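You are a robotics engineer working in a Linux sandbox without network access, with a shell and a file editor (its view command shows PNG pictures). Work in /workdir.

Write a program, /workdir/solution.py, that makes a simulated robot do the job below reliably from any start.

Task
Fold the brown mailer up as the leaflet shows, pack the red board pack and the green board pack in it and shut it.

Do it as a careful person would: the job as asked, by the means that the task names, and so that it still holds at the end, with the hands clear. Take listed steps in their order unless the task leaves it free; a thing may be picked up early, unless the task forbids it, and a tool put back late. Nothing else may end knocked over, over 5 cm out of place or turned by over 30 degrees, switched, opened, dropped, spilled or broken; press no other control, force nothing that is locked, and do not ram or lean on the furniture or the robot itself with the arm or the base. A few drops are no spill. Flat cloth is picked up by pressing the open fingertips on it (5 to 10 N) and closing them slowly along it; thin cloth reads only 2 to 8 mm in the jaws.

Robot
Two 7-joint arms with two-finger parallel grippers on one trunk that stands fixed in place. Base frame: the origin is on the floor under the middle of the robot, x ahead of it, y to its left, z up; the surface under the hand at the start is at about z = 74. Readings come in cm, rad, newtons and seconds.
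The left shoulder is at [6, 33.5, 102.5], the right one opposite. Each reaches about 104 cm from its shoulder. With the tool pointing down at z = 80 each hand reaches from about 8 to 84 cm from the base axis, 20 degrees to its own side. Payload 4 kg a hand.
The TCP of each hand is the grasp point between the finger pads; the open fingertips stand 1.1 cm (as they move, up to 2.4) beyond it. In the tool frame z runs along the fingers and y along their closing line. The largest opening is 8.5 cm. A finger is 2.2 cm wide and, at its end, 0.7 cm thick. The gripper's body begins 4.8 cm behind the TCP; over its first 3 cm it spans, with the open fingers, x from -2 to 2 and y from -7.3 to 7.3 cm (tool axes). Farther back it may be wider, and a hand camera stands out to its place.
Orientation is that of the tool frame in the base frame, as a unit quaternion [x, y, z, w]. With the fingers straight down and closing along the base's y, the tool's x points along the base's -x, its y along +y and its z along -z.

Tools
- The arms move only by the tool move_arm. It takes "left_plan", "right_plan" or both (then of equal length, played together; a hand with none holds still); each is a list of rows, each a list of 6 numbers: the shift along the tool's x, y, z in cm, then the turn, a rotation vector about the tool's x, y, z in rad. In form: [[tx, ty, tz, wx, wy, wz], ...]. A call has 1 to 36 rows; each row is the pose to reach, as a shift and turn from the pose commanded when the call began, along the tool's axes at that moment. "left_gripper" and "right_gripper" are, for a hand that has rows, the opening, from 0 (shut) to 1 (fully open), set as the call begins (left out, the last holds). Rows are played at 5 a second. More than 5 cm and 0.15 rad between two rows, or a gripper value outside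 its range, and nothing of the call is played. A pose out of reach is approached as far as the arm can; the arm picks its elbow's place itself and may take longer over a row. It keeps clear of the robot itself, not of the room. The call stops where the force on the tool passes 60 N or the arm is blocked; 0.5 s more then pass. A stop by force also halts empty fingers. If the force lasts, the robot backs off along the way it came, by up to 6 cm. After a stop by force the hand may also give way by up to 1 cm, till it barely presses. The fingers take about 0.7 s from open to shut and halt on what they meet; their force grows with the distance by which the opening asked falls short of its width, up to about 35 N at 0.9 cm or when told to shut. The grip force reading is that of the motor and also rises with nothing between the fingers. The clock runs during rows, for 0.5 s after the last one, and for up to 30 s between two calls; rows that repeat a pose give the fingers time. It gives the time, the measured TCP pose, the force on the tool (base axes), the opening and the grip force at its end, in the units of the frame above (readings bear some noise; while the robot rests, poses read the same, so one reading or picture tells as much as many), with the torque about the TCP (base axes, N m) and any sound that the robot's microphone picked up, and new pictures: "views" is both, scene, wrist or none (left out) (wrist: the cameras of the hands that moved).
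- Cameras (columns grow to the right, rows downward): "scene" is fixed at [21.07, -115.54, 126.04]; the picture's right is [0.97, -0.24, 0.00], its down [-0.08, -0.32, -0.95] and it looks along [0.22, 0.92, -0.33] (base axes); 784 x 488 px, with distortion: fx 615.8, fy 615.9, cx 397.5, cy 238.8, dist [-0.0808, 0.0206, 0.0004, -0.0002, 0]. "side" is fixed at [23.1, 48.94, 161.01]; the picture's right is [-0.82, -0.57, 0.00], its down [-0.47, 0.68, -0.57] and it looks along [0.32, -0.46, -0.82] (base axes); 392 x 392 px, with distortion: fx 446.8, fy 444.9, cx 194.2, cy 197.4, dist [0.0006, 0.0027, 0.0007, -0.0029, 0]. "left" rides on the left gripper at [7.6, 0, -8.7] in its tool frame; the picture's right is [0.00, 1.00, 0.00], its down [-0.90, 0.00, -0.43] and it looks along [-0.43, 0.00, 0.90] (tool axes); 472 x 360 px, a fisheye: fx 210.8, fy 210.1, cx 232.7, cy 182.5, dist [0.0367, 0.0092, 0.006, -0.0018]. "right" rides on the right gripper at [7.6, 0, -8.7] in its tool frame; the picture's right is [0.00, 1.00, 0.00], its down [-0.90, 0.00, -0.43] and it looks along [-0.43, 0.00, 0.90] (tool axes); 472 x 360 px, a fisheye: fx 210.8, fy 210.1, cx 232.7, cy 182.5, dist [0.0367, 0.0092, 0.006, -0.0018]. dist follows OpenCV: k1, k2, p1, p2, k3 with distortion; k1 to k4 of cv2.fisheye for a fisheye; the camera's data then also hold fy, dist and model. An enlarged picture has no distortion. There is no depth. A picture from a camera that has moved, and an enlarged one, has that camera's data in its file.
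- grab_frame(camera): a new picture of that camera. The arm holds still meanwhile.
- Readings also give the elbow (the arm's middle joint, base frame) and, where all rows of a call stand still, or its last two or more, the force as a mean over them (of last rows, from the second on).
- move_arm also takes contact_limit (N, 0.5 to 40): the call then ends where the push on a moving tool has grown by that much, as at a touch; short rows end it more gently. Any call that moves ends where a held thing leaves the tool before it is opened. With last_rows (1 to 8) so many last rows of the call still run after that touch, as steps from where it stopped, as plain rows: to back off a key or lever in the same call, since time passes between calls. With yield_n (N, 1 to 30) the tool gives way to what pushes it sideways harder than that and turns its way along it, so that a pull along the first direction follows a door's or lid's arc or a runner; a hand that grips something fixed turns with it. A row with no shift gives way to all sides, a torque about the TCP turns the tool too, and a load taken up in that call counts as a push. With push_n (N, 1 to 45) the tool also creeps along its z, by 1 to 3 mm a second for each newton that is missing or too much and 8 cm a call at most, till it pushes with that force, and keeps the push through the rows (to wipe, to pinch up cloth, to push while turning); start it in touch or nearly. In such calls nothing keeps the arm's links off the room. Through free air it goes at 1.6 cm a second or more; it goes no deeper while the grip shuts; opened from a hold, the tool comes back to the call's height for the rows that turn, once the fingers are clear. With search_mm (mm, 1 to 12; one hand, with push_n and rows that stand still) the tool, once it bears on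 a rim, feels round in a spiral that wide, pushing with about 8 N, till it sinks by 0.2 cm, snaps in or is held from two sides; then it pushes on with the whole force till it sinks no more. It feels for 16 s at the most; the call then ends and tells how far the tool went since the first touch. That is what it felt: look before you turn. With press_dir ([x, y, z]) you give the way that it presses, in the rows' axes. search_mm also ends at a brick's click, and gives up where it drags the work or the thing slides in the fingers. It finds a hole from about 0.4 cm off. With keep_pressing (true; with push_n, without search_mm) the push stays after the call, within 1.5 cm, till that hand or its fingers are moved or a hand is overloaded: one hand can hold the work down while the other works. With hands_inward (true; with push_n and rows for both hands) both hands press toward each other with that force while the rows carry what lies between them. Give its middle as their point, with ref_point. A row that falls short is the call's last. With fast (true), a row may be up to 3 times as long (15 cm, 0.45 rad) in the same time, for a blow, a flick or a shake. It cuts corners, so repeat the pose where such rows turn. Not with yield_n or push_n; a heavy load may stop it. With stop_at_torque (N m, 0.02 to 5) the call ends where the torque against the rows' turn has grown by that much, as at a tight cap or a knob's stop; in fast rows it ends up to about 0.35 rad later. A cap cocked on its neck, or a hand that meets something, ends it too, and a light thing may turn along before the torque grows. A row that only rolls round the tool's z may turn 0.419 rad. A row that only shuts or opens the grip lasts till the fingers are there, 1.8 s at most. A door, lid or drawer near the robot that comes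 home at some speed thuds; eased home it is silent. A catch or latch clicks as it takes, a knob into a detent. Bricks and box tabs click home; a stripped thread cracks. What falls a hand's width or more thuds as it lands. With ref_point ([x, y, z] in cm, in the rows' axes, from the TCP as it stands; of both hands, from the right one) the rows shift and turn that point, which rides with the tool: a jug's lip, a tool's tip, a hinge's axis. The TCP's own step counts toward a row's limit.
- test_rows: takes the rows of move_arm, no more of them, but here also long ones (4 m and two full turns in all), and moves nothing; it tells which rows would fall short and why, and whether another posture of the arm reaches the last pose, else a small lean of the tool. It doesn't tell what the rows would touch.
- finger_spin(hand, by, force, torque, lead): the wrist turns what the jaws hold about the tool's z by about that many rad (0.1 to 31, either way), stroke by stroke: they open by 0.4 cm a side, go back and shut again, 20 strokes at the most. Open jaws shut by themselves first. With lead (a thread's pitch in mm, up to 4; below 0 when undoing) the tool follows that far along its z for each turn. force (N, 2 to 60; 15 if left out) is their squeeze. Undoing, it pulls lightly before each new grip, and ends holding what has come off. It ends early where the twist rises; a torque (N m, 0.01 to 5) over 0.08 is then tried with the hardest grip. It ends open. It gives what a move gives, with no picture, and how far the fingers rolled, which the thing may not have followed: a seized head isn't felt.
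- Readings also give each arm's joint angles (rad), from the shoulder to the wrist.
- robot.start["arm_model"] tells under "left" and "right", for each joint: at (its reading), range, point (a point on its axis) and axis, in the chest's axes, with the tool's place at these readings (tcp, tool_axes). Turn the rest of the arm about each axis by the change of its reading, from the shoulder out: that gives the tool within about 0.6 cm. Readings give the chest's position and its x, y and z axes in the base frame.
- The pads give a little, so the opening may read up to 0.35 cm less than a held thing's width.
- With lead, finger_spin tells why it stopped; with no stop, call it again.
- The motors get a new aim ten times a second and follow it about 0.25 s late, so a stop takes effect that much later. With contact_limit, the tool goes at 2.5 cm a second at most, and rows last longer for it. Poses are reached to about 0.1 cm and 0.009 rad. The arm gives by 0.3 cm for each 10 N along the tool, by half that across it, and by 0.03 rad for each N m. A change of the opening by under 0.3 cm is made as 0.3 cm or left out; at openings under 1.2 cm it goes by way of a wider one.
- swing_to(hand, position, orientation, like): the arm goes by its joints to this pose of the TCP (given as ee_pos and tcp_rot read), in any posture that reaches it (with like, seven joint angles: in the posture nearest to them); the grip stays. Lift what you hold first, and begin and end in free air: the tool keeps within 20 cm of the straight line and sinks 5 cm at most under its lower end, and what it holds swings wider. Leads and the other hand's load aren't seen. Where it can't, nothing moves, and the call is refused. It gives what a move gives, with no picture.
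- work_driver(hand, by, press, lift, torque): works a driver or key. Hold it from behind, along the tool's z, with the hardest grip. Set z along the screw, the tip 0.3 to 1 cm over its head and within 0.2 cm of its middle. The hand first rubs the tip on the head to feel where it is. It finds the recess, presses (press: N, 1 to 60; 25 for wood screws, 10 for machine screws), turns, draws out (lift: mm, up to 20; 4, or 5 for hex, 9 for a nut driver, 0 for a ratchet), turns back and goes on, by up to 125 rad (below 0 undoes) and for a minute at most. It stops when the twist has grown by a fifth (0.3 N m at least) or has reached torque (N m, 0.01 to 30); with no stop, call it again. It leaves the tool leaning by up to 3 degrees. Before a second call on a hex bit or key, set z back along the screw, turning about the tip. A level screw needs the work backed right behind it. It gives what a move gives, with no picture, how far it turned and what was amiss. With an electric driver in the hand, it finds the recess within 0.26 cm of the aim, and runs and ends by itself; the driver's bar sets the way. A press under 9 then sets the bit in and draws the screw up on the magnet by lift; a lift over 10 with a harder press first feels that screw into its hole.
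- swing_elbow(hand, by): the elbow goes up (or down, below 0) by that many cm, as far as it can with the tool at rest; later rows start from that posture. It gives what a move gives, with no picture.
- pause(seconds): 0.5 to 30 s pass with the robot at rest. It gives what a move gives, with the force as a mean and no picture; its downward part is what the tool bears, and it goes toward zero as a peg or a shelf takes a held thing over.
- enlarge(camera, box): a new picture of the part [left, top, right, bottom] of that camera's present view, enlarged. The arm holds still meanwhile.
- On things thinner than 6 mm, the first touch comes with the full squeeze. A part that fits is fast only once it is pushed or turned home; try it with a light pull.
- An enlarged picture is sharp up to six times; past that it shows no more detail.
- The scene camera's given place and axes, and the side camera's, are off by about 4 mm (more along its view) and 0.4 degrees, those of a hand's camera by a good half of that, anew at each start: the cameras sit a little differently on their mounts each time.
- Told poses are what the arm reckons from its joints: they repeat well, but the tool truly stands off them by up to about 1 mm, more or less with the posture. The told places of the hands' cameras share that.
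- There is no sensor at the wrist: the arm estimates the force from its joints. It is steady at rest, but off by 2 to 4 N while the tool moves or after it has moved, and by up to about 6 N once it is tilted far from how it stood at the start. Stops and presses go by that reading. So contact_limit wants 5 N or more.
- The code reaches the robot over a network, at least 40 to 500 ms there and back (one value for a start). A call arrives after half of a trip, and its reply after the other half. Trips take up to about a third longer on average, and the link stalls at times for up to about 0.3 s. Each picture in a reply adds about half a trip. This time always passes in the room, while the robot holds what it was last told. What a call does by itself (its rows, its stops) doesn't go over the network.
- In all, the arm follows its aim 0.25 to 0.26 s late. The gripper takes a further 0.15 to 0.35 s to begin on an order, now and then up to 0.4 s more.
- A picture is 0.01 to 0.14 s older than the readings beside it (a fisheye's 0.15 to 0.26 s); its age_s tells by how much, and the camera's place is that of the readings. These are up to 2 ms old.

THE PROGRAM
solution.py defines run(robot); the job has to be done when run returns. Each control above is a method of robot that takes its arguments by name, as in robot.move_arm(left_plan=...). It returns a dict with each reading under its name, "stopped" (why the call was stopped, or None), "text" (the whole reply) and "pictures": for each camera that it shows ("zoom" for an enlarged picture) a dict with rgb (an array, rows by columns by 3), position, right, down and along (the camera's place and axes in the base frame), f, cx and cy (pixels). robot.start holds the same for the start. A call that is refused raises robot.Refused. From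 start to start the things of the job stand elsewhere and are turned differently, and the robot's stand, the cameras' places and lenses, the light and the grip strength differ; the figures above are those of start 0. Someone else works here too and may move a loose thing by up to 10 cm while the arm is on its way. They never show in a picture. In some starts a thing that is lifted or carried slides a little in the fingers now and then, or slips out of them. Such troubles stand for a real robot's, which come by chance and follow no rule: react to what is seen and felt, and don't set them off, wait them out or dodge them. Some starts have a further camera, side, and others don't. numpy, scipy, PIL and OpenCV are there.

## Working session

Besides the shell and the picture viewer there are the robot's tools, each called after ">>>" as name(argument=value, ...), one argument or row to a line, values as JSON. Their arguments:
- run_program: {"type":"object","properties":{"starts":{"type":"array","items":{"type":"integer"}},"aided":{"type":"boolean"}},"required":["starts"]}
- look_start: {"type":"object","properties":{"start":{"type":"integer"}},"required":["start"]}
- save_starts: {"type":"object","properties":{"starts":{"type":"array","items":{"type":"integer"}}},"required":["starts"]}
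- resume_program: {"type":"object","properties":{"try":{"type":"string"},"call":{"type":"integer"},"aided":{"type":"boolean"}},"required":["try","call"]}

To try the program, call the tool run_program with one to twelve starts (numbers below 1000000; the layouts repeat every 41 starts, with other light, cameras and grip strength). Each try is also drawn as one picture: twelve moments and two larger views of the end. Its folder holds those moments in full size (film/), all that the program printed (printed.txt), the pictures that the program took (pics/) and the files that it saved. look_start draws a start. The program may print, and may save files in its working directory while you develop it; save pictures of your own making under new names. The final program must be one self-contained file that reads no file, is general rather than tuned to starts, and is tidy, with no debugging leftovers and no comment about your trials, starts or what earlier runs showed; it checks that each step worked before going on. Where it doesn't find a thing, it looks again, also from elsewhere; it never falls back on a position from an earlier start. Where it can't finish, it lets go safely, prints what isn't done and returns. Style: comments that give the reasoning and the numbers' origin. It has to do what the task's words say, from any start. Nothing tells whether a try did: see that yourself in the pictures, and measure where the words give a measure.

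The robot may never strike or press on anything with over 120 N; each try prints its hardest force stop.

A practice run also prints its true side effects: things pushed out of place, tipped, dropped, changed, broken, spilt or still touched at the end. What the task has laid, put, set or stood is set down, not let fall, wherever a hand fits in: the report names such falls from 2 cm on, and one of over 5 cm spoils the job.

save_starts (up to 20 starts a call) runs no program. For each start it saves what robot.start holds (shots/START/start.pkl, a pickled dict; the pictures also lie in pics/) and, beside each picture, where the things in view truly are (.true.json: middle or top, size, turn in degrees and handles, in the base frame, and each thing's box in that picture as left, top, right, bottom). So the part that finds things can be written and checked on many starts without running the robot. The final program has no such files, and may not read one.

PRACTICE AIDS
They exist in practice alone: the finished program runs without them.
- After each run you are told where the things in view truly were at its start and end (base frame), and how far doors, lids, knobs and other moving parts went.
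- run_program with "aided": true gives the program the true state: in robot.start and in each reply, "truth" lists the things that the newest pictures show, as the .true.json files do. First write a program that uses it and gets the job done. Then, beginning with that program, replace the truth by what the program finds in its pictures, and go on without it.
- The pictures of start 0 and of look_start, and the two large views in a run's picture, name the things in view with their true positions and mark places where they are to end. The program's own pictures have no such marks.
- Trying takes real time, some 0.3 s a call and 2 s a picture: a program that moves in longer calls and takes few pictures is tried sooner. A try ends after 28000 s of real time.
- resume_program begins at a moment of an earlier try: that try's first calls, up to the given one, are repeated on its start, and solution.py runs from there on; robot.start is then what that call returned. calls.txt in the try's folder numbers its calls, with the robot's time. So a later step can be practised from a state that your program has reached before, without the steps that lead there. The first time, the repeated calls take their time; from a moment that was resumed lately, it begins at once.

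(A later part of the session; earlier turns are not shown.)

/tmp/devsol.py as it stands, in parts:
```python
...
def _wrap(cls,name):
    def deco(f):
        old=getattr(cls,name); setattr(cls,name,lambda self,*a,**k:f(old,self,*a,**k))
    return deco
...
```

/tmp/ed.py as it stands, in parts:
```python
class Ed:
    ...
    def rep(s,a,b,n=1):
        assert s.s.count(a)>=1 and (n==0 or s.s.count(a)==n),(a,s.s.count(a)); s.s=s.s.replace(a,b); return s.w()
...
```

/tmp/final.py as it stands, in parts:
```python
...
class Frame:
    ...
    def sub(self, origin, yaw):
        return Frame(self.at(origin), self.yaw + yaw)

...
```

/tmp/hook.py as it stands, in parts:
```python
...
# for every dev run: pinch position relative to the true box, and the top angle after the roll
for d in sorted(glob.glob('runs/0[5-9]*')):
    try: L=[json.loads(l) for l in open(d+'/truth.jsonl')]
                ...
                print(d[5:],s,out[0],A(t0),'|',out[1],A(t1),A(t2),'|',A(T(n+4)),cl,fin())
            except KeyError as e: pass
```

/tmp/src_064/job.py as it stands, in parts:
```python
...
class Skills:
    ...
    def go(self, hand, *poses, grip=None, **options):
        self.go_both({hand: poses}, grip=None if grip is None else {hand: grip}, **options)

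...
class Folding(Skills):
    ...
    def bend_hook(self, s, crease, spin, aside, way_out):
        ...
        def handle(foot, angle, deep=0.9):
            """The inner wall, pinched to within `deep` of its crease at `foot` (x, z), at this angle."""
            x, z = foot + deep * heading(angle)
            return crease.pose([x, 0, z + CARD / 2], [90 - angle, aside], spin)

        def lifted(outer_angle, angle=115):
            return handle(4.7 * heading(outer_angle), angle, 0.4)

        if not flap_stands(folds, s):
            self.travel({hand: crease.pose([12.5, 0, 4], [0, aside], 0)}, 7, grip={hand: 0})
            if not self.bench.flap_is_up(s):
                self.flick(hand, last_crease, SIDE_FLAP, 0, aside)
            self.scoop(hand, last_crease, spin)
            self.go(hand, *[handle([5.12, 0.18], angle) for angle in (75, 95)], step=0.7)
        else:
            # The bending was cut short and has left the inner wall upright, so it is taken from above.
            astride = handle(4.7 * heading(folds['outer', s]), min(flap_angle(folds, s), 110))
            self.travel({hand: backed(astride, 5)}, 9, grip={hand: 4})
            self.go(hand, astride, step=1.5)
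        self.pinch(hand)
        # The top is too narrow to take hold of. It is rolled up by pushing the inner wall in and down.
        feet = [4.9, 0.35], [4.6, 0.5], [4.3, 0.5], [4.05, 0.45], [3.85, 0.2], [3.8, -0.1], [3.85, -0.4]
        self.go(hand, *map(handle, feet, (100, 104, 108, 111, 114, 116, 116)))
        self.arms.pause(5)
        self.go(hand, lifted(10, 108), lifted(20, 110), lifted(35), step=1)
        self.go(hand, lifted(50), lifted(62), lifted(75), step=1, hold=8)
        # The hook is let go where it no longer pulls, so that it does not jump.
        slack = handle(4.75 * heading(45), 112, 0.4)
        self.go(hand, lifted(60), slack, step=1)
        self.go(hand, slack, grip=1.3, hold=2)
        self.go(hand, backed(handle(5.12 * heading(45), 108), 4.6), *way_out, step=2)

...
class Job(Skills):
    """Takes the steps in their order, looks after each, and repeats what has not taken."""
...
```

```bash
cd /workdir && for d in runs/064_* runs/068_* runs/069_*; do n=$(./seq $d | grep -cE '^ +[0-9]+ [0-9.]+ \.{3,5}G\.{14,18}S?\.?GG\.$'); echo -n "${d#runs/}:$n "; done; echo; ls -d runs/06[48]_start29 runs/06[48]_start30 2>/dev/null | xargs ./seq | grep -v '^ *[0-9]\{1,2\} '; for d in $(ls -d runs/06[48]_start29 runs/06[48]_start30 2>/dev/null); do tail -1 $d/calls.txt; done; grep -n "def flap_stands" -B8 -A8 src/see.py; grep -n "def box_has_moved" -A22 src/see.py; grep -n "def find_box" -A48 src/see.py; grep -n "^WALL\|^CARD" src/see.py
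```

```text
064_start20:0 064_start21:0 064_start22:0 064_start23:0 064_start24:0 064_start25:0 064_start26:0 064_start27:0 064_start28:0 064_start29:1 068_start30:1 068_start31:0 068_start32:0 068_start33:0 068_start34:0 068_start35:0 068_start36:0 068_start37:0 068_start38:0 068_start39:0 068_start40:0 069_start4100:0 069_start4105:0 069_start4109:0 069_start4110:0 069_start4111:0 069_start4112:4 069_start4113:1 069_start4115:0 069_start4116:0 069_start4117:0 069_start4118:0 069_start4119:0 
runs/064_start29
  109 239.3 ....G.....P.....GG.
  128 284.0 ...G.............GG.
  148 326.9 ...G.......GG.
  162 359.7 ...G.............GG.
  182 409.5 ...G........P..................GG.
  216 485.7 ...G...............P..................GG.
  257 567.8 ...G..............GG.
  278 606.2 .G...................GG.
  302 658.8 .G...........................GG.
  334 735.7 .G.G..........GG.
  351 770.9 .G.G..........GG.
  368 805.0 ...G..........GG.
runs/068_start30
  105 229.2 ...G.............GG.
  125 277.6 ...G.............GG.
  145 326.0 ...G..............P..................GG.
  185 407.0 ...G........P..................GG.
  219 483.2 ...G..............GG.
  240 523.4 .G...................GG.
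  264 573.9 .G...........................GG.
  296 648.5 .G.G..........GG.
  313 678.8 .G.G..........GG.
  330 711.7 ...G..........GG.
384 837.2 s move_arm
346 745.6 s move_arm
61-
62-
63-def flap_angle(folds, s):
64-    """The slope of that side's inner wall. The creases on both sides of the narrow top look alike in a
65-    picture, so only the sum is sure."""
66-    return sum(folds[crease, s] for crease in ('outer', 'top', 'inner'))
67-
68-
69:def flap_stands(folds, s):
70-    """Whether that side's flap is bent into a hook; one that was only lifted springs back below 40."""
71-    return flap_angle(folds, s) > 70
72-
73-
74-def pack_shape(roll=0, height=0, size=PACK):
75-    """The outlines of a pack's top and four sides, rolled about its length and resting at this height."""
76-    foot = np.array([(-1, -1, -1), (1, -1, -1), (1, 1, -1), (-1, 1, -1)]) * size / 2
77-    top = foot + size[2] * UP
416:    def box_has_moved(self, hand):
417-        """A quick check by one picture. It is left out where a full look has just overruled it."""
418-        doubted, self.doubted = self.doubted, None
419-        if doubted and np.linalg.norm(doubted.origin - self.box.origin) < 1:
420-            return False
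421-        was = [*self.box.origin[:2], self.box.yaw]
422-        p, quality = fit([self.view(hand)], 'card', partial(placed, mailer_shape(self.folds)), was, [1, 1, 3],
423-                         reaches=(12, 8, 5, 4))
424-        # One degree moves the flaps' ends by about 0.25 cm.
425-        if quality < 0.35 or np.linalg.norm((p - was) * [1, 1, 0.25]) > 1.6:
426-            self.doubted = self.box
427-        return self.doubted is not None
428-
429-    def find_pack(self, views, colour, unless_within=0.0):
430-        """Finds a pack, and notes its place unless that is so near the one already known. One that has
431-        slipped from the fingers may also have come to rest on the box's walls or on its own edge."""
432-        anywhere = ndimage.binary_dilation(self.free, iterations=6)
433-        lies = [(0, 0), (0, WALL), (90, 0)] if colour in self.astray else [(0, 0)]
434-        # With its free roll a tipped pack fits more easily, so it has to fit clearly better.
435-        quality, pack, roll = max((match_pack(views, colour, anywhere, *lie) for lie in lies),
436-                                  key=lambda match: match[0] - 0.1 * bool(match[2]))
437-        was = self.packs.get(colour, TABLETOP)
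438-        if quality > 0.55 and np.linalg.norm(pack.origin - was.origin) >= unless_within:
400:    def find_box(self, views, hoped):
401-        """Measures the mailer, starting both from the folds hoped for and from the folds as they were.
402-        If neither fits near its last place, the whole table is searched."""
403-        guesses = [{**self.folds, **hoped}, self.folds] if hoped else [self.folds]
404-        found = [match_mailer(views, [*self.box.origin[:2], self.box.yaw], folds) for folds in guesses]
405-        if max(match[0] for match in found) < 0.75:
406-            for folds in guesses:
407-                rough = search(views, 'card', mailer_shape(folds), range(0, 360, 5), self.free)
408-                found.append(match_mailer(views, rough, folds))
409-        # An inner wall adds nothing to the silhouette, so a near tie goes to the first guess.
410-        quality, box, folds = max(found, key=lambda match: match[0] + 0.03 * (match is found[0]))
411-        if quality > 0.65:
412-            self.box = box
413-            self.folds.update(folds)
414-        return quality > 0.65
415-
416-    def box_has_moved(self, hand):
417-        """A quick check by one picture. It is left out where a full look has just overruled it."""
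418-        doubted, self.doubted = self.doubted, None
419-        if doubted and np.linalg.norm(doubted.origin - self.box.origin) < 1:
420-            return False
421-        was = [*self.box.origin[:2], self.box.yaw]
422-        p, quality = fit([self.view(hand)], 'card', partial(placed, mailer_shape(self.folds)), was, [1, 1, 3],
423-                         reaches=(12, 8, 5, 4))
424-        # One degree moves the flaps' ends by about 0.25 cm.
425-        if quality < 0.35 or np.linalg.norm((p - was) * [1, 1, 0.25]) > 1.6:
426-            self.doubted = self.box
427-        return self.doubted is not None
428-
429-    def find_pack(self, views, colour, unless_within=0.0):
430-        """Finds a pack, and notes its place unless that is so near the one already known. One that has
431-        slipped from the fingers may also have come to rest on the box's walls or on its own edge."""
432-        anywhere = ndimage.binary_dilation(self.free, iterations=6)
433-        lies = [(0, 0), (0, WALL), (90, 0)] if colour in self.astray else [(0, 0)]
434-        # With its free roll a tipped pack fits more easily, so it has to fit clearly better.
435-        quality, pack, roll = max((match_pack(views, colour, anywhere, *lie) for lie in lies),
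436-                                  key=lambda match: match[0] - 0.1 * bool(match[2]))
437-        was = self.packs.get(colour, TABLETOP)
438-        if quality > 0.55 and np.linalg.norm(pack.origin - was.origin) >= unless_within:
439-            # A pack looks the same after half a turn; its yaw is counted on from the last one.
440-            self.packs[colour] = Frame(pack.origin, wrap(2 * pack.yaw, 2 * was.yaw) / 2)
441-            self.rolls[colour] = roll
442-        return quality > 0.55
443-
444-    def obstacles(self, taken=None):
445-        """The tops of what stands round the mat, of the raised card and of the packs not to be taken."""
446-        tops = [layer(self.heights)[::3, ::3].reshape(-1, 3), *map(self.box.at, mailer_shape(self.folds))]
447-        tops += [pack.at(pack_shape()[0]) for colour, pack in self.packs.items() if colour != taken]
448-        tops = np.vstack(tops)
5:CARD = 0.16  # the card's thickness
6:WALL = 4.85  # the height of the finished side walls
```

```bash
cd /workdir && tail -1 runs/069_start4113/calls.txt && cat > solution.py <<'E'
def run(robot):
    T={t['name']:t for t in robot.start.get('truth',[])}
    for c in ('scene','left','right'):
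        T.update({t['name']:t for t in robot.grab_frame(camera=c).get('truth',[])})
    print({k[13:]:t['now'] for k,t in T.items() if 'now' in t and 'wall' in k})
E
```

```text
417 955.6 s move_arm
```

>>> resume_program(
  try="064_start29",
  call=383,
  aided=true,
)

```text
start 29: the program ran to its end; ended at 835 s after 3 calls; force stops 1, the hardest at 60 N; side effects: none; picture: runs/071_start29/film.png
truly, at the start (base frame, cm): brown mailer middle [57.8, -6.5, 74.1], turned -125.0 degrees; red board pack middle [63.8, 18.1, 75.0], turned 33.0 degrees; brown mailer inside top [58.1, -6.7, 74.2], turned -125.0 degrees; green board pack middle [55.0, -39.5, 75.0], turned 168.0 degrees; brown mailer left front ear middle [57.7, 7.0, 74.1], turned to -0.0 degrees (shut 90.0, open 0.0); brown mailer front wall middle [51.3, -2.0, 74.1], turned to 0.0 degrees (shut 90.0, open 0.0); brown mailer left wall top middle [65.7, 4.9, 74.1], turned to 0.0 degrees (shut 90.0, open 0.0); brown mailer left outer wall middle [64.2, 2.8, 74.1], turned to -0.0 degrees (shut 90.0, open 0.0); brown mailer left inner wall middle [67.1, 7.0, 74.1], turned to 0.0 degrees (shut 90.0, open 0.0); brown mailer right inner wall middle [48.5, -19.9, 74.1], turned to 0.0 degrees (shut 90.0, open 0.0); brown mailer right wall top middle [50.0, -17.8, 74.1], turned to 0.0 degrees (shut 90.0, open 0.0); brown mailer left back ear middle [70.5, -1.8, 74.1], turned to 0.0 degrees (shut 90.0, open 0.0); brown mailer right outer wall middle [51.5, -15.7, 74.1], turned to -0.0 degrees (shut 90.0, open 0.0); brown mailer right back ear middle [58.0, -19.9, 74.1], turned to 0.0 degrees (shut 90.0, open 0.0); brown mailer right front ear middle [45.1, -11.1, 74.1], turned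 to -0.0 degrees (shut 90.0, open 0.0); brown mailer back wall middle [64.4, -11.0, 74.1], turned to -0.0 degrees (shut 90.0, open 0.0)
truly, at the end (base frame, cm): brown mailer middle [54.9, -1.6, 74.1], turned 90.0 degrees; brown mailer inside top [54.5, -1.6, 74.2], turned 90.0 degrees; green board pack middle [55.1, -5.1, 75.2], turned 90.0 degrees; brown mailer left wall top middle [54.9, -10.2, 78.8], turned to 88.1 degrees (shut 90.0, open 0.0); brown mailer right wall top middle [54.8, 7.1, 78.8], turned to 92.6 degrees (shut 90.0, open 0.0); brown mailer lid middle [54.8, -1.6, 78.6], turned to 91.1 degrees (shut 90.0, open 0.0); brown mailer left lid wing middle [55.1, -9.6, 76.9], turned to 88.5 degrees (shut 90.0, open 0.0); brown mailer right lid wing middle [55.0, 6.5, 76.9], turned to 87.9 degrees (shut 90.0, open 0.0); brown mailer left front ear middle [58.1, -10.2, 76.3], turned to 89.5 degrees (shut 90.0, open 0.0); brown mailer left inner wall middle [54.9, -9.9, 76.5], turned to 91.2 degrees (shut 90.0, open 0.0); brown mailer right outer wall middle [54.8, 7.3, 76.5], turned to 89.5 degrees (shut 90.0, open 0.0); brown mailer right inner wall middle [54.8, 6.8, 76.5], turned to 87.7 degrees (shut 90.0, open 0.0); brown mailer left outer wall middle [54.9, -10.4, 76.5], turned to 89.4 degrees (shut 90.0, open 0.0); brown mailer front wall middle [60.5, -1.5, 76.4], turned to 89.4 degrees (shut 90.0, open 0.0); brown mailer tuck flap middle [60.3, -1.5, 76.3], turned to 88.4 degrees (shut 90.0, open 0.0); brown mailer right back ear middle [51.7, 7.0, 76.2], turned to 89.5 degrees (shut 90.0, open 0.0)
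truly, parts that move: brown mailer left front ear turns from 90 (shut) to 0 (open) degrees: -0 at the start, -11.8 to 153.7 on the way, 89.5 at the end; brown mailer front wall turns from 90 (shut) to 0 (open) degrees: 0 at the start, 0 to 91.8 on the way, 89.4 at the end; brown mailer left wall top turns from 90 (shut) to 0 (open) degrees: 0 at the start, 0 to 111.7 on the way, 88.1 at the end; brown mailer left outer wall turns from 90 (shut) to 0 (open) degrees: -0 at the start, -0 to 90.5 on the way, 89.4 at the end; brown mailer left inner wall turns from 90 (shut) to 0 (open) degrees: 0 at the start, -4.5 to 105.7 on the way, 91.2 at the end; brown mailer right inner wall turns from 90 (shut) to 0 (open) degrees: 0 at the start, -26.1 to 89.1 on the way, 87.7 at the end; brown mailer right wall top turns from 90 (shut) to 0 (open) degrees: 0 at the start, 0 to 131.6 on the way, 92.6 at the end; brown mailer left back ear turns from 90 (shut) to 0 (open) degrees: 0 at the start, 0 to 90 on the way, 89.5 at the end
{'right wall top': 92.6, 'left wall top': 88.1, 'left inner wall': 91.2, 'right outer wall': 89.5, 'right inner wall': 87.7, 'left outer wall': 89.4, 'front wall': 89.4}
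```

>>> resume_program(
  try="068_start30",
  call=345,
  aided=true,
)

```text
start 30: the program ran to its end; ended at 742 s after 3 calls; force stops 0; side effects: none; picture: runs/072_start30/film.png
truly, at the start (base frame, cm): brown mailer middle [55.6, 7.6, 74.1], turned -56.0 degrees; red board pack middle [61.2, 33.9, 75.0], turned 62.0 degrees; brown mailer inside top [56.0, 7.8, 74.2], turned -56.0 degrees; green board pack middle [65.1, -19.1, 75.0], turned -125.0 degrees; brown mailer right front ear middle [55.3, -5.9, 74.1], turned to -0.0 degrees (shut 90.0, open 0.0); brown mailer right inner wall middle [64.8, -6.0, 74.1], turned to 0.0 degrees (shut 90.0, open 0.0); brown mailer right wall top middle [63.3, -3.9, 74.1], turned to 0.0 degrees (shut 90.0, open 0.0); brown mailer right outer wall middle [61.9, -1.7, 74.1], turned to -0.0 degrees (shut 90.0, open 0.0); brown mailer left inner wall middle [46.5, 21.1, 74.1], turned to 0.0 degrees (shut 90.0, open 0.0); brown mailer front wall middle [49.1, 3.2, 74.1], turned to 0.0 degrees (shut 90.0, open 0.0); brown mailer left wall top middle [47.9, 19.0, 74.1], turned to 0.0 degrees (shut 90.0, open 0.0); brown mailer left outer wall middle [49.4, 16.9, 74.1], turned to -0.0 degrees (shut 90.0, open 0.0); brown mailer left back ear middle [56.0, 21.1, 74.1], turned to 0.0 degrees (shut 90.0, open 0.0); brown mailer left front ear middle [43.0, 12.4, 74.1], turned to -0.0 degrees (shut 90.0, open 0.0); brown mailer left lid wing middle [63.5, 24.6, 74.1], turned to 0.0 degrees (shut 90.0, open 0.0); brown mailer right back ear middle [68.3, 2.8, 74.1], turned to 0.0 degrees (shut 90.0, open 0.0)
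truly, at the end (base frame, cm): brown mailer middle [50.6, 0.9, 74.1], turned 91.0 degrees; red board pack middle [51.0, 4.1, 75.2], turned 92.0 degrees; brown mailer inside top [50.2, 0.9, 74.2], turned 91.0 degrees; green board pack middle [51.1, -2.5, 75.2], turned -89.0 degrees; brown mailer right wall top middle [50.5, 9.5, 78.8], turned to 90.6 degrees (shut 90.0, open 0.0); brown mailer left wall top middle [50.8, -7.7, 78.8], turned to 88.1 degrees (shut 90.0, open 0.0); brown mailer right lid wing middle [50.6, 9.0, 76.9], turned to 87.4 degrees (shut 90.0, open 0.0); brown mailer lid middle [50.6, 0.9, 78.6], turned to 91.1 degrees (shut 90.0, open 0.0); brown mailer left lid wing middle [51.0, -7.1, 76.9], turned to 88.1 degrees (shut 90.0, open 0.0); brown mailer left front ear middle [54.0, -7.6, 76.3], turned to 89.5 degrees (shut 90.0, open 0.0); brown mailer right inner wall middle [50.5, 9.3, 76.5], turned to 89.7 degrees (shut 90.0, open 0.0); brown mailer right outer wall middle [50.4, 9.8, 76.5], turned to 89.5 degrees (shut 90.0, open 0.0); brown mailer left inner wall middle [50.8, -7.4, 76.5], turned to 91.5 degrees (shut 90.0, open 0.0); brown mailer left outer wall middle [50.8, -7.9, 76.5], turned to 89.4 degrees (shut 90.0, open 0.0); brown mailer front wall middle [56.3, 1.0, 76.4], turned to 89.4 degrees (shut 90.0, open 0.0); brown mailer tuck flap middle [56.1, 1.1, 76.3], turned to 88.3 degrees (shut 90.0, open 0.0)
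truly, parts that move: brown mailer right front ear turns from 90 (shut) to 0 (open) degrees: -0 at the start, -27.7 to 156.8 on the way, 89.5 at the end; brown mailer right inner wall turns from 90 (shut) to 0 (open) degrees: 0 at the start, -23.8 to 105.5 on the way, 89.7 at the end; brown mailer right wall top turns from 90 (shut) to 0 (open) degrees: 0 at the start, 0 to 128.1 on the way, 90.6 at the end; brown mailer right outer wall turns from 90 (shut) to 0 (open) degrees: -0 at the start, -0.1 to 90.5 on the way, 89.5 at the end; brown mailer left inner wall turns from 90 (shut) to 0 (open) degrees: 0 at the start, -6.3 to 105 on the way, 91.5 at the end; brown mailer front wall turns from 90 (shut) to 0 (open) degrees: 0 at the start, 0 to 149.5 on the way, 89.4 at the end; brown mailer left wall top turns from 90 (shut) to 0 (open) degrees: 0 at the start, 0 to 109 on the way, 88.1 at the end; brown mailer left outer wall turns from 90 (shut) to 0 (open) degrees: -0 at the start, -0.2 to 90.5 on the way, 89.4 at the end
{'right wall top': 90.6, 'left wall top': 88.1, 'right inner wall': 89.7, 'right outer wall': 89.5, 'left inner wall': 91.5, 'left outer wall': 89.4, 'front wall': 89.4}
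```

```bash
cd /workdir && cat > solution.py <<'E'
def run(robot):
    print([l for l in robot.start['text'].split('\n') if 'heard' in l or 'opening' in l])
E
```

```text
(no output)
```

>>> resume_program(
  try="064_start29",
  call=271,
)

```text
start 29: the program ran to its end; ended at 592 s after 0 calls; force stops 1, the hardest at 60 N; side effects: pk box is still touched; picture: runs/073_start29/film.png
truly, at the start (base frame, cm): brown mailer middle [57.8, -6.5, 74.1], turned -125.0 degrees; red board pack middle [63.8, 18.1, 75.0], turned 33.0 degrees; brown mailer inside top [58.1, -6.7, 74.2], turned -125.0 degrees; green board pack middle [55.0, -39.5, 75.0], turned 168.0 degrees; brown mailer left front ear middle [57.7, 7.0, 74.1], turned to -0.0 degrees (shut 90.0, open 0.0); brown mailer front wall middle [51.3, -2.0, 74.1], turned to 0.0 degrees (shut 90.0, open 0.0); brown mailer left wall top middle [65.7, 4.9, 74.1], turned to 0.0 degrees (shut 90.0, open 0.0); brown mailer left outer wall middle [64.2, 2.8, 74.1], turned to -0.0 degrees (shut 90.0, open 0.0); brown mailer left inner wall middle [67.1, 7.0, 74.1], turned to 0.0 degrees (shut 90.0, open 0.0); brown mailer right inner wall middle [48.5, -19.9, 74.1], turned to 0.0 degrees (shut 90.0, open 0.0); brown mailer right wall top middle [50.0, -17.8, 74.1], turned to 0.0 degrees (shut 90.0, open 0.0); brown mailer left back ear middle [70.5, -1.8, 74.1], turned to 0.0 degrees (shut 90.0, open 0.0); brown mailer right outer wall middle [51.5, -15.7, 74.1], turned to -0.0 degrees (shut 90.0, open 0.0); brown mailer right back ear middle [58.0, -19.9, 74.1], turned to 0.0 degrees (shut 90.0, open 0.0); brown mailer right front ear middle [45.1, -11.1, 74.1], turned to -0.0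 degrees (shut 90.0, open 0.0); brown mailer back wall middle [64.4, -11.0, 74.1], turned to -0.0 degrees (shut 90.0, open 0.0)
truly, at the end (base frame, cm): brown mailer middle [54.8, -1.4, 74.1], turned 91.0 degrees; brown mailer inside top [54.4, -1.4, 74.2], turned 91.0 degrees; green board pack middle [55.0, -39.5, 75.0], turned 168.0 degrees; brown mailer left inner wall middle [54.9, -9.8, 76.5], turned to 92.6 degrees (shut 90.0, open 0.0); brown mailer left outer wall middle [54.9, -10.2, 76.5], turned to 89.5 degrees (shut 90.0, open 0.0); brown mailer left front ear middle [58.0, -9.9, 76.3], turned to 89.5 degrees (shut 90.0, open 0.0); brown mailer left wall top middle [54.9, -10.0, 78.8], turned to 88.0 degrees (shut 90.0, open 0.0); brown mailer left back ear middle [51.7, -10.0, 76.3], turned to 89.5 degrees (shut 90.0, open 0.0); brown mailer right inner wall middle [54.7, 7.0, 76.5], turned to 88.3 degrees (shut 90.0, open 0.0); brown mailer right outer wall middle [54.7, 7.5, 76.5], turned to 89.4 degrees (shut 90.0, open 0.0); brown mailer right wall top middle [54.7, 7.3, 78.8], turned to 91.3 degrees (shut 90.0, open 0.0); brown mailer right front ear middle [57.9, 7.3, 76.3], turned to 89.5 degrees (shut 90.0, open 0.0); brown mailer right back ear middle [51.5, 7.2, 76.3], turned to 89.5 degrees (shut 90.0, open 0.0); brown mailer front wall middle [60.4, -1.3, 76.4], turned to 90.5 degrees (shut 90.0, open 0.0); brown mailer back wall middle [49.2, -1.4, 76.5], turned to 89.1 degrees (shut 90.0, open 0.0); brown mailer left lid wing middle [49.2, -11.1, 84.6], turned to 0.3 degrees (shut 90.0, open 0.0)
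truly, parts that move: brown mailer left front ear turns from 90 (shut) to 0 (open) degrees: -0 at the start, -11.8 to 153.7 on the way, 89.5 at the end; brown mailer front wall turns from 90 (shut) to 0 (open) degrees: 0 at the start, 0 to 91.8 on the way, 90.5 at the end; brown mailer left wall top turns from 90 (shut) to 0 (open) degrees: 0 at the start, 0 to 111.7 on the way, 88 at the end; brown mailer left outer wall turns from 90 (shut) to 0 (open) degrees: -0 at the start, -0 to 89.7 on the way, 89.5 at the end; brown mailer left inner wall turns from 90 (shut) to 0 (open) degrees: 0 at the start, -4.5 to 105.7 on the way, 92.6 at the end; brown mailer right inner wall turns from 90 (shut) to 0 (open) degrees: 0 at the start, -26.1 to 89.1 on the way, 88.3 at the end; brown mailer right wall top turns from 90 (shut) to 0 (open) degrees: 0 at the start, 0 to 131.6 on the way, 91.3 at the end; brown mailer left back ear turns from 90 (shut) to 0 (open) degrees: 0 at the start, 0 to 89.5 on the way, 89.5 at the end
['left_opening: 0.0', 'right_opening: 2.52']
```

>>> resume_program(
  try="068_start30",
  call=233,
)

```text
start 30: the program ran to its end; ended at 507 s after 0 calls; force stops 0; side effects: pk box is still touched; picture: runs/074_start30/film.png
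truly, at the start (base frame, cm): brown mailer middle [55.6, 7.6, 74.1], turned -56.0 degrees; red board pack middle [61.2, 33.9, 75.0], turned 62.0 degrees; brown mailer inside top [56.0, 7.8, 74.2], turned -56.0 degrees; green board pack middle [65.1, -19.1, 75.0], turned -125.0 degrees; brown mailer right front ear middle [55.3, -5.9, 74.1], turned to -0.0 degrees (shut 90.0, open 0.0); brown mailer right inner wall middle [64.8, -6.0, 74.1], turned to 0.0 degrees (shut 90.0, open 0.0); brown mailer right wall top middle [63.3, -3.9, 74.1], turned to 0.0 degrees (shut 90.0, open 0.0); brown mailer right outer wall middle [61.9, -1.7, 74.1], turned to -0.0 degrees (shut 90.0, open 0.0); brown mailer left inner wall middle [46.5, 21.1, 74.1], turned to 0.0 degrees (shut 90.0, open 0.0); brown mailer front wall middle [49.1, 3.2, 74.1], turned to 0.0 degrees (shut 90.0, open 0.0); brown mailer left wall top middle [47.9, 19.0, 74.1], turned to 0.0 degrees (shut 90.0, open 0.0); brown mailer left outer wall middle [49.4, 16.9, 74.1], turned to -0.0 degrees (shut 90.0, open 0.0); brown mailer left back ear middle [56.0, 21.1, 74.1], turned to 0.0 degrees (shut 90.0, open 0.0); brown mailer left front ear middle [43.0, 12.4, 74.1], turned to -0.0 degrees (shut 90.0, open 0.0); brown mailer left lid wing middle [63.5, 24.6, 74.1], turned to 0.0 degrees (shut 90.0, open 0.0); brown mailer right back ear middle [68.3, 2.8, 74.1], turned to 0.0 degrees (shut 90.0, open 0.0)
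truly, at the end (base frame, cm): brown mailer middle [50.8, 1.1, 74.1], turned 91.0 degrees; red board pack middle [61.2, 33.9, 75.0], turned 62.0 degrees; brown mailer inside top [50.4, 1.1, 74.2], turned 91.0 degrees; green board pack middle [64.1, -28.1, 75.0], turned -126.0 degrees; brown mailer left inner wall middle [50.9, -7.3, 76.5], turned to 92.3 degrees (shut 90.0, open 0.0); brown mailer left outer wall middle [50.9, -7.8, 76.5], turned to 89.5 degrees (shut 90.0, open 0.0); brown mailer left wall top middle [50.9, -7.5, 78.8], turned to 88.2 degrees (shut 90.0, open 0.0); brown mailer left front ear middle [54.1, -7.5, 76.3], turned to 89.5 degrees (shut 90.0, open 0.0); brown mailer left back ear middle [47.7, -7.6, 76.3], turned to 89.5 degrees (shut 90.0, open 0.0); brown mailer right inner wall middle [50.6, 9.4, 76.5], turned to 90.2 degrees (shut 90.0, open 0.0); brown mailer right outer wall middle [50.6, 9.9, 76.5], turned to 89.4 degrees (shut 90.0, open 0.0); brown mailer right wall top middle [50.6, 9.7, 78.8], turned to 89.0 degrees (shut 90.0, open 0.0); brown mailer right front ear middle [53.7, 9.8, 76.3], turned to 89.5 degrees (shut 90.0, open 0.0); brown mailer right back ear middle [47.4, 9.6, 76.3], turned to 89.5 degrees (shut 90.0, open 0.0); brown mailer front wall middle [56.3, 1.2, 76.4], turned to 90.4 degrees (shut 90.0, open 0.0); brown mailer back wall middle [45.1, 1.0, 76.5], turned to 89.1 degrees (shut 90.0, open 0.0)
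truly, parts that move: brown mailer right front ear turns from 90 (shut) to 0 (open) degrees: -0 at the start, -27.7 to 156.8 on the way, 89.5 at the end; brown mailer right inner wall turns from 90 (shut) to 0 (open) degrees: 0 at the start, -23.8 to 105.5 on the way, 90.2 at the end; brown mailer right wall top turns from 90 (shut) to 0 (open) degrees: 0 at the start, 0 to 128.1 on the way, 89 at the end; brown mailer right outer wall turns from 90 (shut) to 0 (open) degrees: -0 at the start, -0.1 to 90.5 on the way, 89.4 at the end; brown mailer left inner wall turns from 90 (shut) to 0 (open) degrees: 0 at the start, -6.3 to 105 on the way, 92.3 at the end; brown mailer front wall turns from 90 (shut) to 0 (open) degrees: 0 at the start, 0 to 149.5 on the way, 90.4 at the end; brown mailer left wall top turns from 90 (shut) to 0 (open) degrees: 0 at the start, 0 to 109 on the way, 88.2 at the end; brown mailer left outer wall turns from 90 (shut) to 0 (open) degrees: -0 at the start, -0.2 to 89.9 on the way, 89.5 at the end
['left_opening: 0.0', 'right_opening: 2.52']
```

```bash
cd /workdir && cat ed.py && PYTHONPATH=. python3 - <<'E'
from ed import Ed
e=Ed('job.py')
e.rep("""        feet = [4.9, 0.35], [4.6, 0.5], [4.3, 0.5], [4.05, 0.45], [3.85, 0.2], [3.8, -0.1], [3.85, -0.4]
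        self.go(hand, *map(handle, feet, (100, 104, 108, 111, 114, 116, 116)))
""","""        self.go(hand, *map(handle, ([4.9, 0.35], [4.5, 0.5], [4.1, 0.5], [3.8, 0.45], [3.55, 0.35]),
                           (100, 104, 108, 111, 113)), hold=6)
        self.go(hand, *map(handle, ([3.55, 0.1], [3.6, -0.15], [3.7, -0.4]), (115, 116, 116)))
""")
E
grep -n "3.55, 0.1" src/job.py; ls runs/070_start4112/*.pkl; ./st runs/070_start4112/state183.pkl
cat > /tmp/bias.py <<'E'
_steps=Job.steps
Job.steps=lambda self: list(_steps(self))[:6]
TRIES=2
@_wrap(Folding,'bend_hook')
def _(old,self,s,crease,*a):
    b=BIAS[s].pop(0) if BIAS[s] else 0
    return old(self,s,crease.sub([b,0,0],0),*a)
E
./inj "$(cat /tmp/bias.py)
BIAS={1:[0.15],-1:[-0.15]}"
```

```text
class Ed:
    def __init__(s,f): s.f='/workdir/src/'+f; s.s=open(s.f).read()
    def swap(s,name,new,until):
        a=s.s.index(name); b=s.s.index(until,a+5) if until else len(s.s); s.s=s.s[:a]+new+s.s[b:]; return s.w()
    def rep(s,a,b,n=1):
        assert s.s.count(a)>=1 and (n==0 or s.s.count(a)==n),(a,s.s.count(a)); s.s=s.s.replace(a,b); return s.w()
    def add(s,t): s.s+=t; return s.w()
    def w(s): open(s.f,'w').write(s.s); return s
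384:        self.go(hand, *map(handle, ([3.55, 0.1], [3.6, -0.15], [3.7, -0.4]), (115, 116, 116)))
runs/070_start4112/state035.pkl
runs/070_start4112/state067.pkl
runs/070_start4112/state090.pkl
runs/070_start4112/state106.pkl
runs/070_start4112/state124.pkl
runs/070_start4112/state143.pkl
runs/070_start4112/state163.pkl
runs/070_start4112/state183.pkl
runs/070_start4112/state224.pkl
runs/070_start4112/state245.pkl
runs/070_start4112/state281.pkl
```

>>> resume_program(
  try="070_start4112",
  call=183,
  aided=true,
)

```text
start 4112: the program ran to its end; ended at 559 s after 75 calls; force stops 0; side effects: none; picture: runs/075_start4112/film.png
truly, at the start (base frame, cm): brown mailer middle [60.6, -3.6, 74.1], turned -80.0 degrees; red board pack middle [61.6, 29.8, 75.0], turned -24.0 degrees; brown mailer inside top [61.0, -3.5, 74.2], turned -80.0 degrees; green board pack middle [69.3, -29.8, 75.0], turned 99.0 degrees; brown mailer left inner wall middle [57.9, 12.5, 74.1], turned to 0.0 degrees (shut 90.0, open 0.0); brown mailer left wall top middle [58.4, 10.0, 74.1], turned to 0.0 degrees (shut 90.0, open 0.0); brown mailer left outer wall middle [58.8, 7.5, 74.1], turned to -0.0 degrees (shut 90.0, open 0.0); brown mailer left front ear middle [51.1, 6.0, 74.1], turned to -0.0 degrees (shut 90.0, open 0.0); brown mailer left back ear middle [66.5, 8.6, 74.1], turned to 0.0 degrees (shut 90.0, open 0.0); brown mailer right front ear middle [54.8, -15.7, 74.1], turned to -0.0 degrees (shut 90.0, open 0.0); brown mailer right wall top middle [62.9, -17.1, 74.1], turned to 0.0 degrees (shut 90.0, open 0.0); brown mailer right outer wall middle [62.5, -14.6, 74.1], turned to -0.0 degrees (shut 90.0, open 0.0); brown mailer right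 inner wall middle [63.3, -19.6, 74.1], turned to 0.0 degrees (shut 90.0, open 0.0); brown mailer front wall middle [52.8, -4.9, 74.1], turned to 0.0 degrees (shut 90.0, open 0.0); brown mailer left lid wing middle [74.9, 8.7, 74.1], turned to 0.0 degrees (shut 90.0, open 0.0); brown mailer back wall middle [68.5, -2.2, 74.1], turned to -0.0 degrees (shut 90.0, open 0.0)
truly, at the end (base frame, cm): brown mailer middle [54.4, 1.0, 74.1], turned 91.0 degrees; red board pack middle [63.5, 30.5, 75.0], turned -23.0 degrees; brown mailer inside top [54.0, 1.0, 74.2], turned 91.0 degrees; green board pack middle [64.0, -32.0, 75.0], turned 99.0 degrees; brown mailer right lid wing middle [48.0, 10.6, 84.5], turned to 0.3 degrees (shut 90.0, open 0.0); brown mailer left lid wing middle [48.4, -8.9, 84.5], turned to 0.1 degrees (shut 90.0, open 0.0); brown mailer right wall top middle [54.2, 12.8, 78.0], turned to 28.3 degrees (shut 90.0, open 0.0); brown mailer right inner wall middle [54.2, 10.8, 79.4], turned to 70.0 degrees (shut 90.0, open 0.0); brown mailer left inner wall middle [54.7, -15.1, 75.2], turned to 27.3 degrees (shut 90.0, open 0.0); brown mailer right outer wall middle [54.2, 11.3, 76.0], turned to 51.8 degrees (shut 90.0, open 0.0); brown mailer tuck flap middle [47.8, 0.9, 91.8], turned to 0.7 degrees (shut 90.0, open 0.0); brown mailer right back ear middle [50.9, 9.7, 76.4], turned to 86.4 degrees (shut 90.0, open 0.0); brown mailer left wall top middle [54.7, -12.8, 74.1], turned to 0.9 degrees (shut 90.0, open 0.0); brown mailer right front ear middle [57.5, 9.7, 76.4], turned to 87.6 degrees (shut 90.0, open 0.0); brown mailer left back ear middle [51.3, -7.8, 76.4], turned to 86.6 degrees (shut 90.0, open 0.0); brown mailer left outer wall middle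 [54.6, -10.2, 74.1], turned to 0.1 degrees (shut 90.0, open 0.0)
truly, parts that move: brown mailer left inner wall turns from 90 (shut) to 0 (open) degrees: 0 at the start, 0 to 51.6 on the way, 27.3 at the end; brown mailer left wall top turns from 90 (shut) to 0 (open) degrees: 0 at the start, 0 to 12.9 on the way, 0.9 at the end; brown mailer left outer wall turns from 90 (shut) to 0 (open) degrees: -0 at the start, -0 to 11 on the way, 0.1 at the end; brown mailer left front ear turns from 90 (shut) to 0 (open) degrees: -0 at the start, -27.7 to 155.8 on the way, 88.3 at the end; brown mailer left back ear turns from 90 (shut) to 0 (open) degrees: 0 at the start, -17.2 to 153.3 on the way, 86.6 at the end; brown mailer right front ear turns from 90 (shut) to 0 (open) degrees: -0 at the start, -27.7 to 154.2 on the way, 87.6 at the end; brown mailer right wall top turns from 90 (shut) to 0 (open) degrees: 0 at the start, 0 to 70.3 on the way, 28.3 at the end; brown mailer right outer wall turns from 90 (shut) to 0 (open) degrees: -0 at the start, -0.2 to 90.4 on the way, 51.8 at the end
Stopped: locking the right wall failed 2 times. Not done: locking the right wall; locking the left wall
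```

```bash
cd /workdir && ./lg - x side | cut -c1-150 | grep -v "^[0-9]* [LR]:\[[0-9.,-]*\] $"; grep SEEN $(ls -d runs/* | tail -1)/log.txt
```

```text
8 SIDE1 L:[50.0,25.9,96.4] R:[54.8,-3.4,78.3]o0.0 B86 
9 R:[54.8,-3.3,76.8]f[2,0,5] 
10 L:[49.9,25.9,96.4] R:f[-5,-4,26] 
12 L:[54.6,22.3,80.4]o0.0 [54.0,0.7] y91 
14 L:[54.6,21.4,76.5]f[-3,1,6] 
15 L:[54.7,20.3,76.5]f[1,5,1] 
16 L:[54.7,20.2,76.5]f[-1,9,2] 
17 [54.1,0.7] y91 
18 L:[54.7,20.0,77.9] R:[54.8,-3.3,76.7] rt9 ri10 
19 L:[54.8,18.8,79.7]f[-2,11,9] rt5 ri44 
20 L:[54.6,21.3,79.0]f[0,1,-1] R:[54.9,-3.3,76.7] rt0 ri18 
21 L:[54.4,21.8,81.1]o3.99 
23 L:[54.6,17.4,77.2] rt2 ri21 
24 L:[54.6,16.6,77.2]o1.29 ro5 rt9 ri35 
25 L:[54.9,14.7,77.5]o1.2 ro7 rt12 ri63 
26 L:[54.8,14.4,77.5]o0.21 ri75 
27 L:[54.9,13.5,77.5]f[-2,19,6] ro10 rt18 ri87 
28 L:[54.9,13.4,77.6]f[-9,19,19] rfe90 
29 paus L:[54.9,13.1,77.5]f[-8,15,20] R:[55.0,-3.3,76.7]f[-2,-4,25] [54.2,0.6] y91 F90 rfe94 ro7 rt65 ri45 
30 L:[54.9,12.6,79.2]f[2,4,-1] R:[55.0,-3.3,76.8] F88 rfe88 ro29 rt46 ri41 
31 L:[55.0,10.0,81.3]f[1,4,4] ro68 rt35 ri12 
32 L:[55.0,12.1,80.1]f[2,2,0] ro40 rt47 ri26 
33 L:[54.9,12.1,80.0]f[-1,2,-1]o1.29 ro34 rt43 ri30 
34 L:[54.7,19.3,79.9] [54.2,0.7] y91 
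35 L:[54.8,17.7,78.2]o4.29 
36 L:[54.9,10.4,80.6] rbe88 ro80 ri40 
37 L:[54.9,8.1,79.0] ro82 rt65 ri58 
38 L:[54.9,8.2,78.4]f[3,0,0]o3.57 ro85 rt30 ri107 
39 L:[54.8,8.5,76.7]o2.67 R:f[3,1,4] ro88 rt56 ri98 stopped in row 5 (left hand): the held thing left the tool
40 L:[54.9,8.5,76.9]f[0,1,-1]o2.73 R:[55.0,-3.3,76.7]f[-3,-5,28] 
41 L:[54.9,8.9,77.0]o2.01 rt60 ri104 
42 L:[54.8,9.2,77.0]o1.32 rfe90 rt67 ri106 
43 L:[54.8,9.4,76.9]f[3,-2,-6]o0.63 [54.3,0.7] y91 rbe90 ro90 rt70 ri110 
44 L:f[0,0,0] R:[55.1,-3.2,76.7] 
45 L:[54.8,9.4,76.8]o2.52 [54.3,0.8] y91 rt68 ri101 
46 L:[54.8,9.4,82.8] rbe86 rfe88 ro51 rt43 ri63 
52 SIDE1 R:[55.0,-3.2,78.3]o0.0 
53 R:[55.0,-3.2,76.8]f[2,-1,3] 
54 L:[49.9,25.9,96.4] R:[55.0,-3.2,76.7]f[-6,-5,25] 
56 L:[54.7,19.4,79.8]o1.2 
57 L:[54.9,17.8,78.2]o4.32 R:[55.1,-3.2,76.7] 
58 L:[55.1,10.4,80.6] rbe88 ro82 
59 L:[55.1,8.2,79.1]f[1,3,1] R:[55.1,-3.1,76.7] rt49 ri74 
60 L:[55.1,8.3,78.4]o4.47 ro79 rt27 ri95 
61 L:[55.0,8.6,76.7]f[0,0,0]o2.67 R:[55.1,-3.2,76.8]f[3,0,0] [54.3,0.9] y91 ro88 rt39 ri112 stopped in row 5 (left hand): the held thing left the tool
62 L:o2.73 rt41 ri110 stopped in row 1 (left hand): the held thing left the tool
63 R:[55.1,-3.2,76.7]f[-4,-7,25] 
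64 L:[55.0,9.0,76.8]f[-1,4,-2]o1.8 [54.4,1.0] y91 rfe90 rt46 ri118 
65 L:[55.0,9.3,77.0]o1.32 rbe90 ro90 rt52 
66 L:[55.0,9.6,76.9]f[0,3,-8]o0.63 rt57 ri122 
67 L:f[-2,4,-1] 
68 L:[55.0,9.4,76.8]o2.52 R:[55.2,-3.2,76.7] rt54 ri112 
69 L:[54.9,9.5,82.8]f[-1,1,-1] rbe86 rfe88 ro52 rt28 ri70 
SEEN 7 q0.97 [-0.06, 0.14] -0.2 front82/88 back87/0
SEEN 51 q0.96 [-0.14, 0.11] -0.0 front82/88 top+:82/43 inner+:0/63
SEEN 74 q0.93 [-0.13, 0.26] 0.0 front82/88 top+:88/28 inner+:90/70
```

```bash
cd /workdir && PYTHONPATH=. python3 - <<'E'
from ed import Ed
e=Ed('job.py')
e.rep("""            self.go(hand, *[handle([5.12, 0.18], angle) for angle in (75, 95)], step=0.7)
""","""            self.go(hand, handle([5.12, 0.18], 75), handle([5.05, 0.18], 95, 0.5), step=0.7)
""")
e.rep("""        self.go(hand, *map(handle, ([4.9, 0.35], [4.5, 0.5], [4.1, 0.5], [3.8, 0.45], [3.55, 0.35]),
                           (100, 104, 108, 111, 113)), hold=6)
        self.go(hand, *map(handle, ([3.55, 0.1], [3.6, -0.15], [3.7, -0.4]), (115, 116, 116)))
""","""        feet = [4.9, 0.35], [4.6, 0.5], [4.25, 0.5], [3.9, 0.45], [3.65, 0.25], [3.6, -0.1], [3.7, -0.4]
        self.go(hand, *map(handle, feet, (102, 109, 114, 116, 116, 116, 116)), step=0.25)
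""")
E
sed -i "s/runs\/0\[5-9\]\*/runs\/0[7-9]*/; s/            except KeyError as e: pass/            except KeyError as e: print(d,s,'?',e)/" /tmp/hook.py
./inj "$(cat /tmp/bias.py)
BIAS={1:[0.15],-1:[-0.15]}"
```

```text
(no output)
```

>>> resume_program(
  try="070_start4112",
  call=183,
  aided=true,
)

```text
start 4112: the program ran to its end; ended at 592 s after 84 calls; force stops 0; side effects: none; picture: runs/076_start4112/film.png
truly, at the start (base frame, cm): brown mailer middle [60.6, -3.6, 74.1], turned -80.0 degrees; red board pack middle [61.6, 29.8, 75.0], turned -24.0 degrees; brown mailer inside top [61.0, -3.5, 74.2], turned -80.0 degrees; green board pack middle [69.3, -29.8, 75.0], turned 99.0 degrees; brown mailer left inner wall middle [57.9, 12.5, 74.1], turned to 0.0 degrees (shut 90.0, open 0.0); brown mailer left wall top middle [58.4, 10.0, 74.1], turned to 0.0 degrees (shut 90.0, open 0.0); brown mailer left outer wall middle [58.8, 7.5, 74.1], turned to -0.0 degrees (shut 90.0, open 0.0); brown mailer left front ear middle [51.1, 6.0, 74.1], turned to -0.0 degrees (shut 90.0, open 0.0); brown mailer left back ear middle [66.5, 8.6, 74.1], turned to 0.0 degrees (shut 90.0, open 0.0); brown mailer right front ear middle [54.8, -15.7, 74.1], turned to -0.0 degrees (shut 90.0, open 0.0); brown mailer right wall top middle [62.9, -17.1, 74.1], turned to 0.0 degrees (shut 90.0, open 0.0); brown mailer right outer wall middle [62.5, -14.6, 74.1], turned to -0.0 degrees (shut 90.0, open 0.0); brown mailer right inner wall middle [63.3, -19.6, 74.1], turned to 0.0 degrees (shut 90.0, open 0.0); brown mailer front wall middle [52.8, -4.9, 74.1], turned to 0.0 degrees (shut 90.0, open 0.0); brown mailer left lid wing middle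 [74.9, 8.7, 74.1], turned to 0.0 degrees (shut 90.0, open 0.0); brown mailer back wall middle [68.5, -2.2, 74.1], turned to -0.0 degrees (shut 90.0, open 0.0)
truly, at the end (base frame, cm): brown mailer middle [54.5, 0.7, 74.1], turned 91.0 degrees; red board pack middle [63.5, 30.5, 75.0], turned -23.0 degrees; brown mailer inside top [54.1, 0.7, 74.2], turned 91.0 degrees; green board pack middle [64.0, -32.0, 75.0], turned 99.0 degrees; brown mailer right lid wing middle [48.6, 10.3, 84.6], turned to 0.3 degrees (shut 90.0, open 0.0); brown mailer left lid wing middle [48.9, -9.1, 84.6], turned to 0.1 degrees (shut 90.0, open 0.0); brown mailer right wall top middle [54.3, 9.3, 78.8], turned to 88.8 degrees (shut 90.0, open 0.0); brown mailer left wall top middle [54.6, -7.9, 78.8], turned to 91.6 degrees (shut 90.0, open 0.0); brown mailer tuck flap middle [48.7, 0.6, 91.8], turned to 0.7 degrees (shut 90.0, open 0.0); brown mailer right back ear middle [51.1, 9.3, 76.3], turned to 89.5 degrees (shut 90.0, open 0.0); brown mailer right outer wall middle [54.3, 9.6, 76.5], turned to 89.4 degrees (shut 90.0, open 0.0); brown mailer right inner wall middle [54.3, 9.1, 76.5], turned to 90.3 degrees (shut 90.0, open 0.0); brown mailer left back ear middle [51.4, -7.9, 76.3], turned to 89.5 degrees (shut 90.0, open 0.0); brown mailer right front ear middle [57.5, 9.4, 76.3], turned to 89.5 degrees (shut 90.0, open 0.0); brown mailer left outer wall middle [54.6, -8.1, 76.5], turned to 89.5 degrees (shut 90.0, open 0.0); brown mailer left inner wall middle [54.6, -7.7, 76.5], turned to 88.9 degrees (shut 90.0, open 0.0)
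truly, parts that move: brown mailer left inner wall turns from 90 (shut) to 0 (open) degrees: 0 at the start, -31.8 to 99.6 on the way, 88.9 at the end; brown mailer left wall top turns from 90 (shut) to 0 (open) degrees: 0 at the start, 0 to 136.1 on the way, 91.6 at the end; brown mailer left outer wall turns from 90 (shut) to 0 (open) degrees: -0 at the start, -0 to 90 on the way, 89.5 at the end; brown mailer left front ear turns from 90 (shut) to 0 (open) degrees: -0 at the start, -0 to 95.2 on the way, 89.5 at the end; brown mailer left back ear turns from 90 (shut) to 0 (open) degrees: 0 at the start, 0 to 89.8 on the way, 89.5 at the end; brown mailer right front ear turns from 90 (shut) to 0 (open) degrees: -0 at the start, -0 to 100.3 on the way, 89.5 at the end; brown mailer right wall top turns from 90 (shut) to 0 (open) degrees: 0 at the start, 0 to 122.8 on the way, 88.8 at the end; brown mailer right outer wall turns from 90 (shut) to 0 (open) degrees: -0 at the start, -0.2 to 89.7 on the way, 89.4 at the end
The mailer is folded, holds both packs and is shut.
```

```bash
cd /workdir && ./lg - x side | cut -c1-150 | grep -A9 "o0\.[12][0-9]*\( \|$\)"; ./lg - x side | grep heard; python3 /tmp/hook.py | tail -3
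```

```text
25 L:[54.7,14.5,77.1]f[-2,0,2]o0.21 R:[54.9,-3.2,76.7] ro3 rt11 ri80 
26 L:[54.8,12.8,77.5]f[-7,14,17] R:f[-2,-3,23] F90 rfe98 ro8 rt108 ri1 
27 paus L:[54.8,12.7,77.5] R:[55.0,-3.3,76.7] [54.2,0.7] y91 rfe100 rt123 ri-14 
28 L:[54.9,12.4,79.2]f[2,2,-3] F88 rfe88 ro29 rt72 ri14 
29 L:[54.9,9.9,81.2]f[5,4,3] ro68 rt62 ri-14 
30 L:[54.9,11.9,80.0]f[4,2,-2] ro41 rt70 ri1 
31 L:[54.8,12.1,80.0]f[1,2,-1]o1.29 ro34 ri4 
32 L:[54.7,19.2,79.9] R:[55.0,-3.2,76.7] 
33 L:[54.7,17.7,78.2]o4.29 
34 L:[54.9,10.4,80.6] rbe88 ro80 ri10 
--
59 R:[55.4,-12.9,77.1]f[2,-4,-1]o0.21 lo4 lt20 
60 R:[55.4,-11.1,77.6]f[-6,-20,18] lfe95 lo13 lt133 li-29 
61 paus R:[55.5,-11.0,77.5] [54.4,0.8] y91 lt136 li-32 
62 L:[55.0,5.0,76.8] R:[55.4,-10.6,79.4]f[2,-2,0] F90 lfe88 lo35 lt87 li-7 
63 R:[55.4,-7.9,81.2] lo75 lt57 li-17 
64 R:[55.4,-10.1,80.1] lo46 lt79 li-12 
65 R:[55.4,-10.0,80.2]o1.29 lo38 lt75 li-4 
66 R:[55.5,-17.6,79.9]f[2,3,0] 
67 L:f[-5,6,26] R:[55.6,-16.0,78.2]o4.29 [54.4,0.7] y91 
68 R:[55.4,-8.6,80.8]f[5,0,0] lbe89 lo86 lt80 li5 
42 L:[54.9,9.5,76.7]f[1,2,2]o2.52 rt89 ri90 heard: click, click
75 R:[55.4,-7.8,76.9]f[5,-1,-5]o0.63 [54.5,0.7] y91 B88 lt92 li89 heard: click, click
075_start4112 1 x3.97 z3.52 d2.67 f19,6 g23 10/18/87 | x3.60 z3.51 d2.69 f15,20 g23 11/19/87 7/65/45 | 34/43/30 0 51.8/28.3/70.0
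076_start4112 1 x4.94 z3.07 d2.58 f0,2 g22 3/11/80 | x3.21 z3.46 d2.60 f13,15 g23 8/108/1 8/123/-14 | 34/69/4 2 89.4/88.8/90.3
076_start4112 -1 x4.83 z3.08 d2.50 f4,-1 g23 4/20/71 | x2.95 z3.54 d2.43 f19,19 g23 13/133/-29 13/136/-32 | 38/75/-4 2 89.5/91.6/88.9
```

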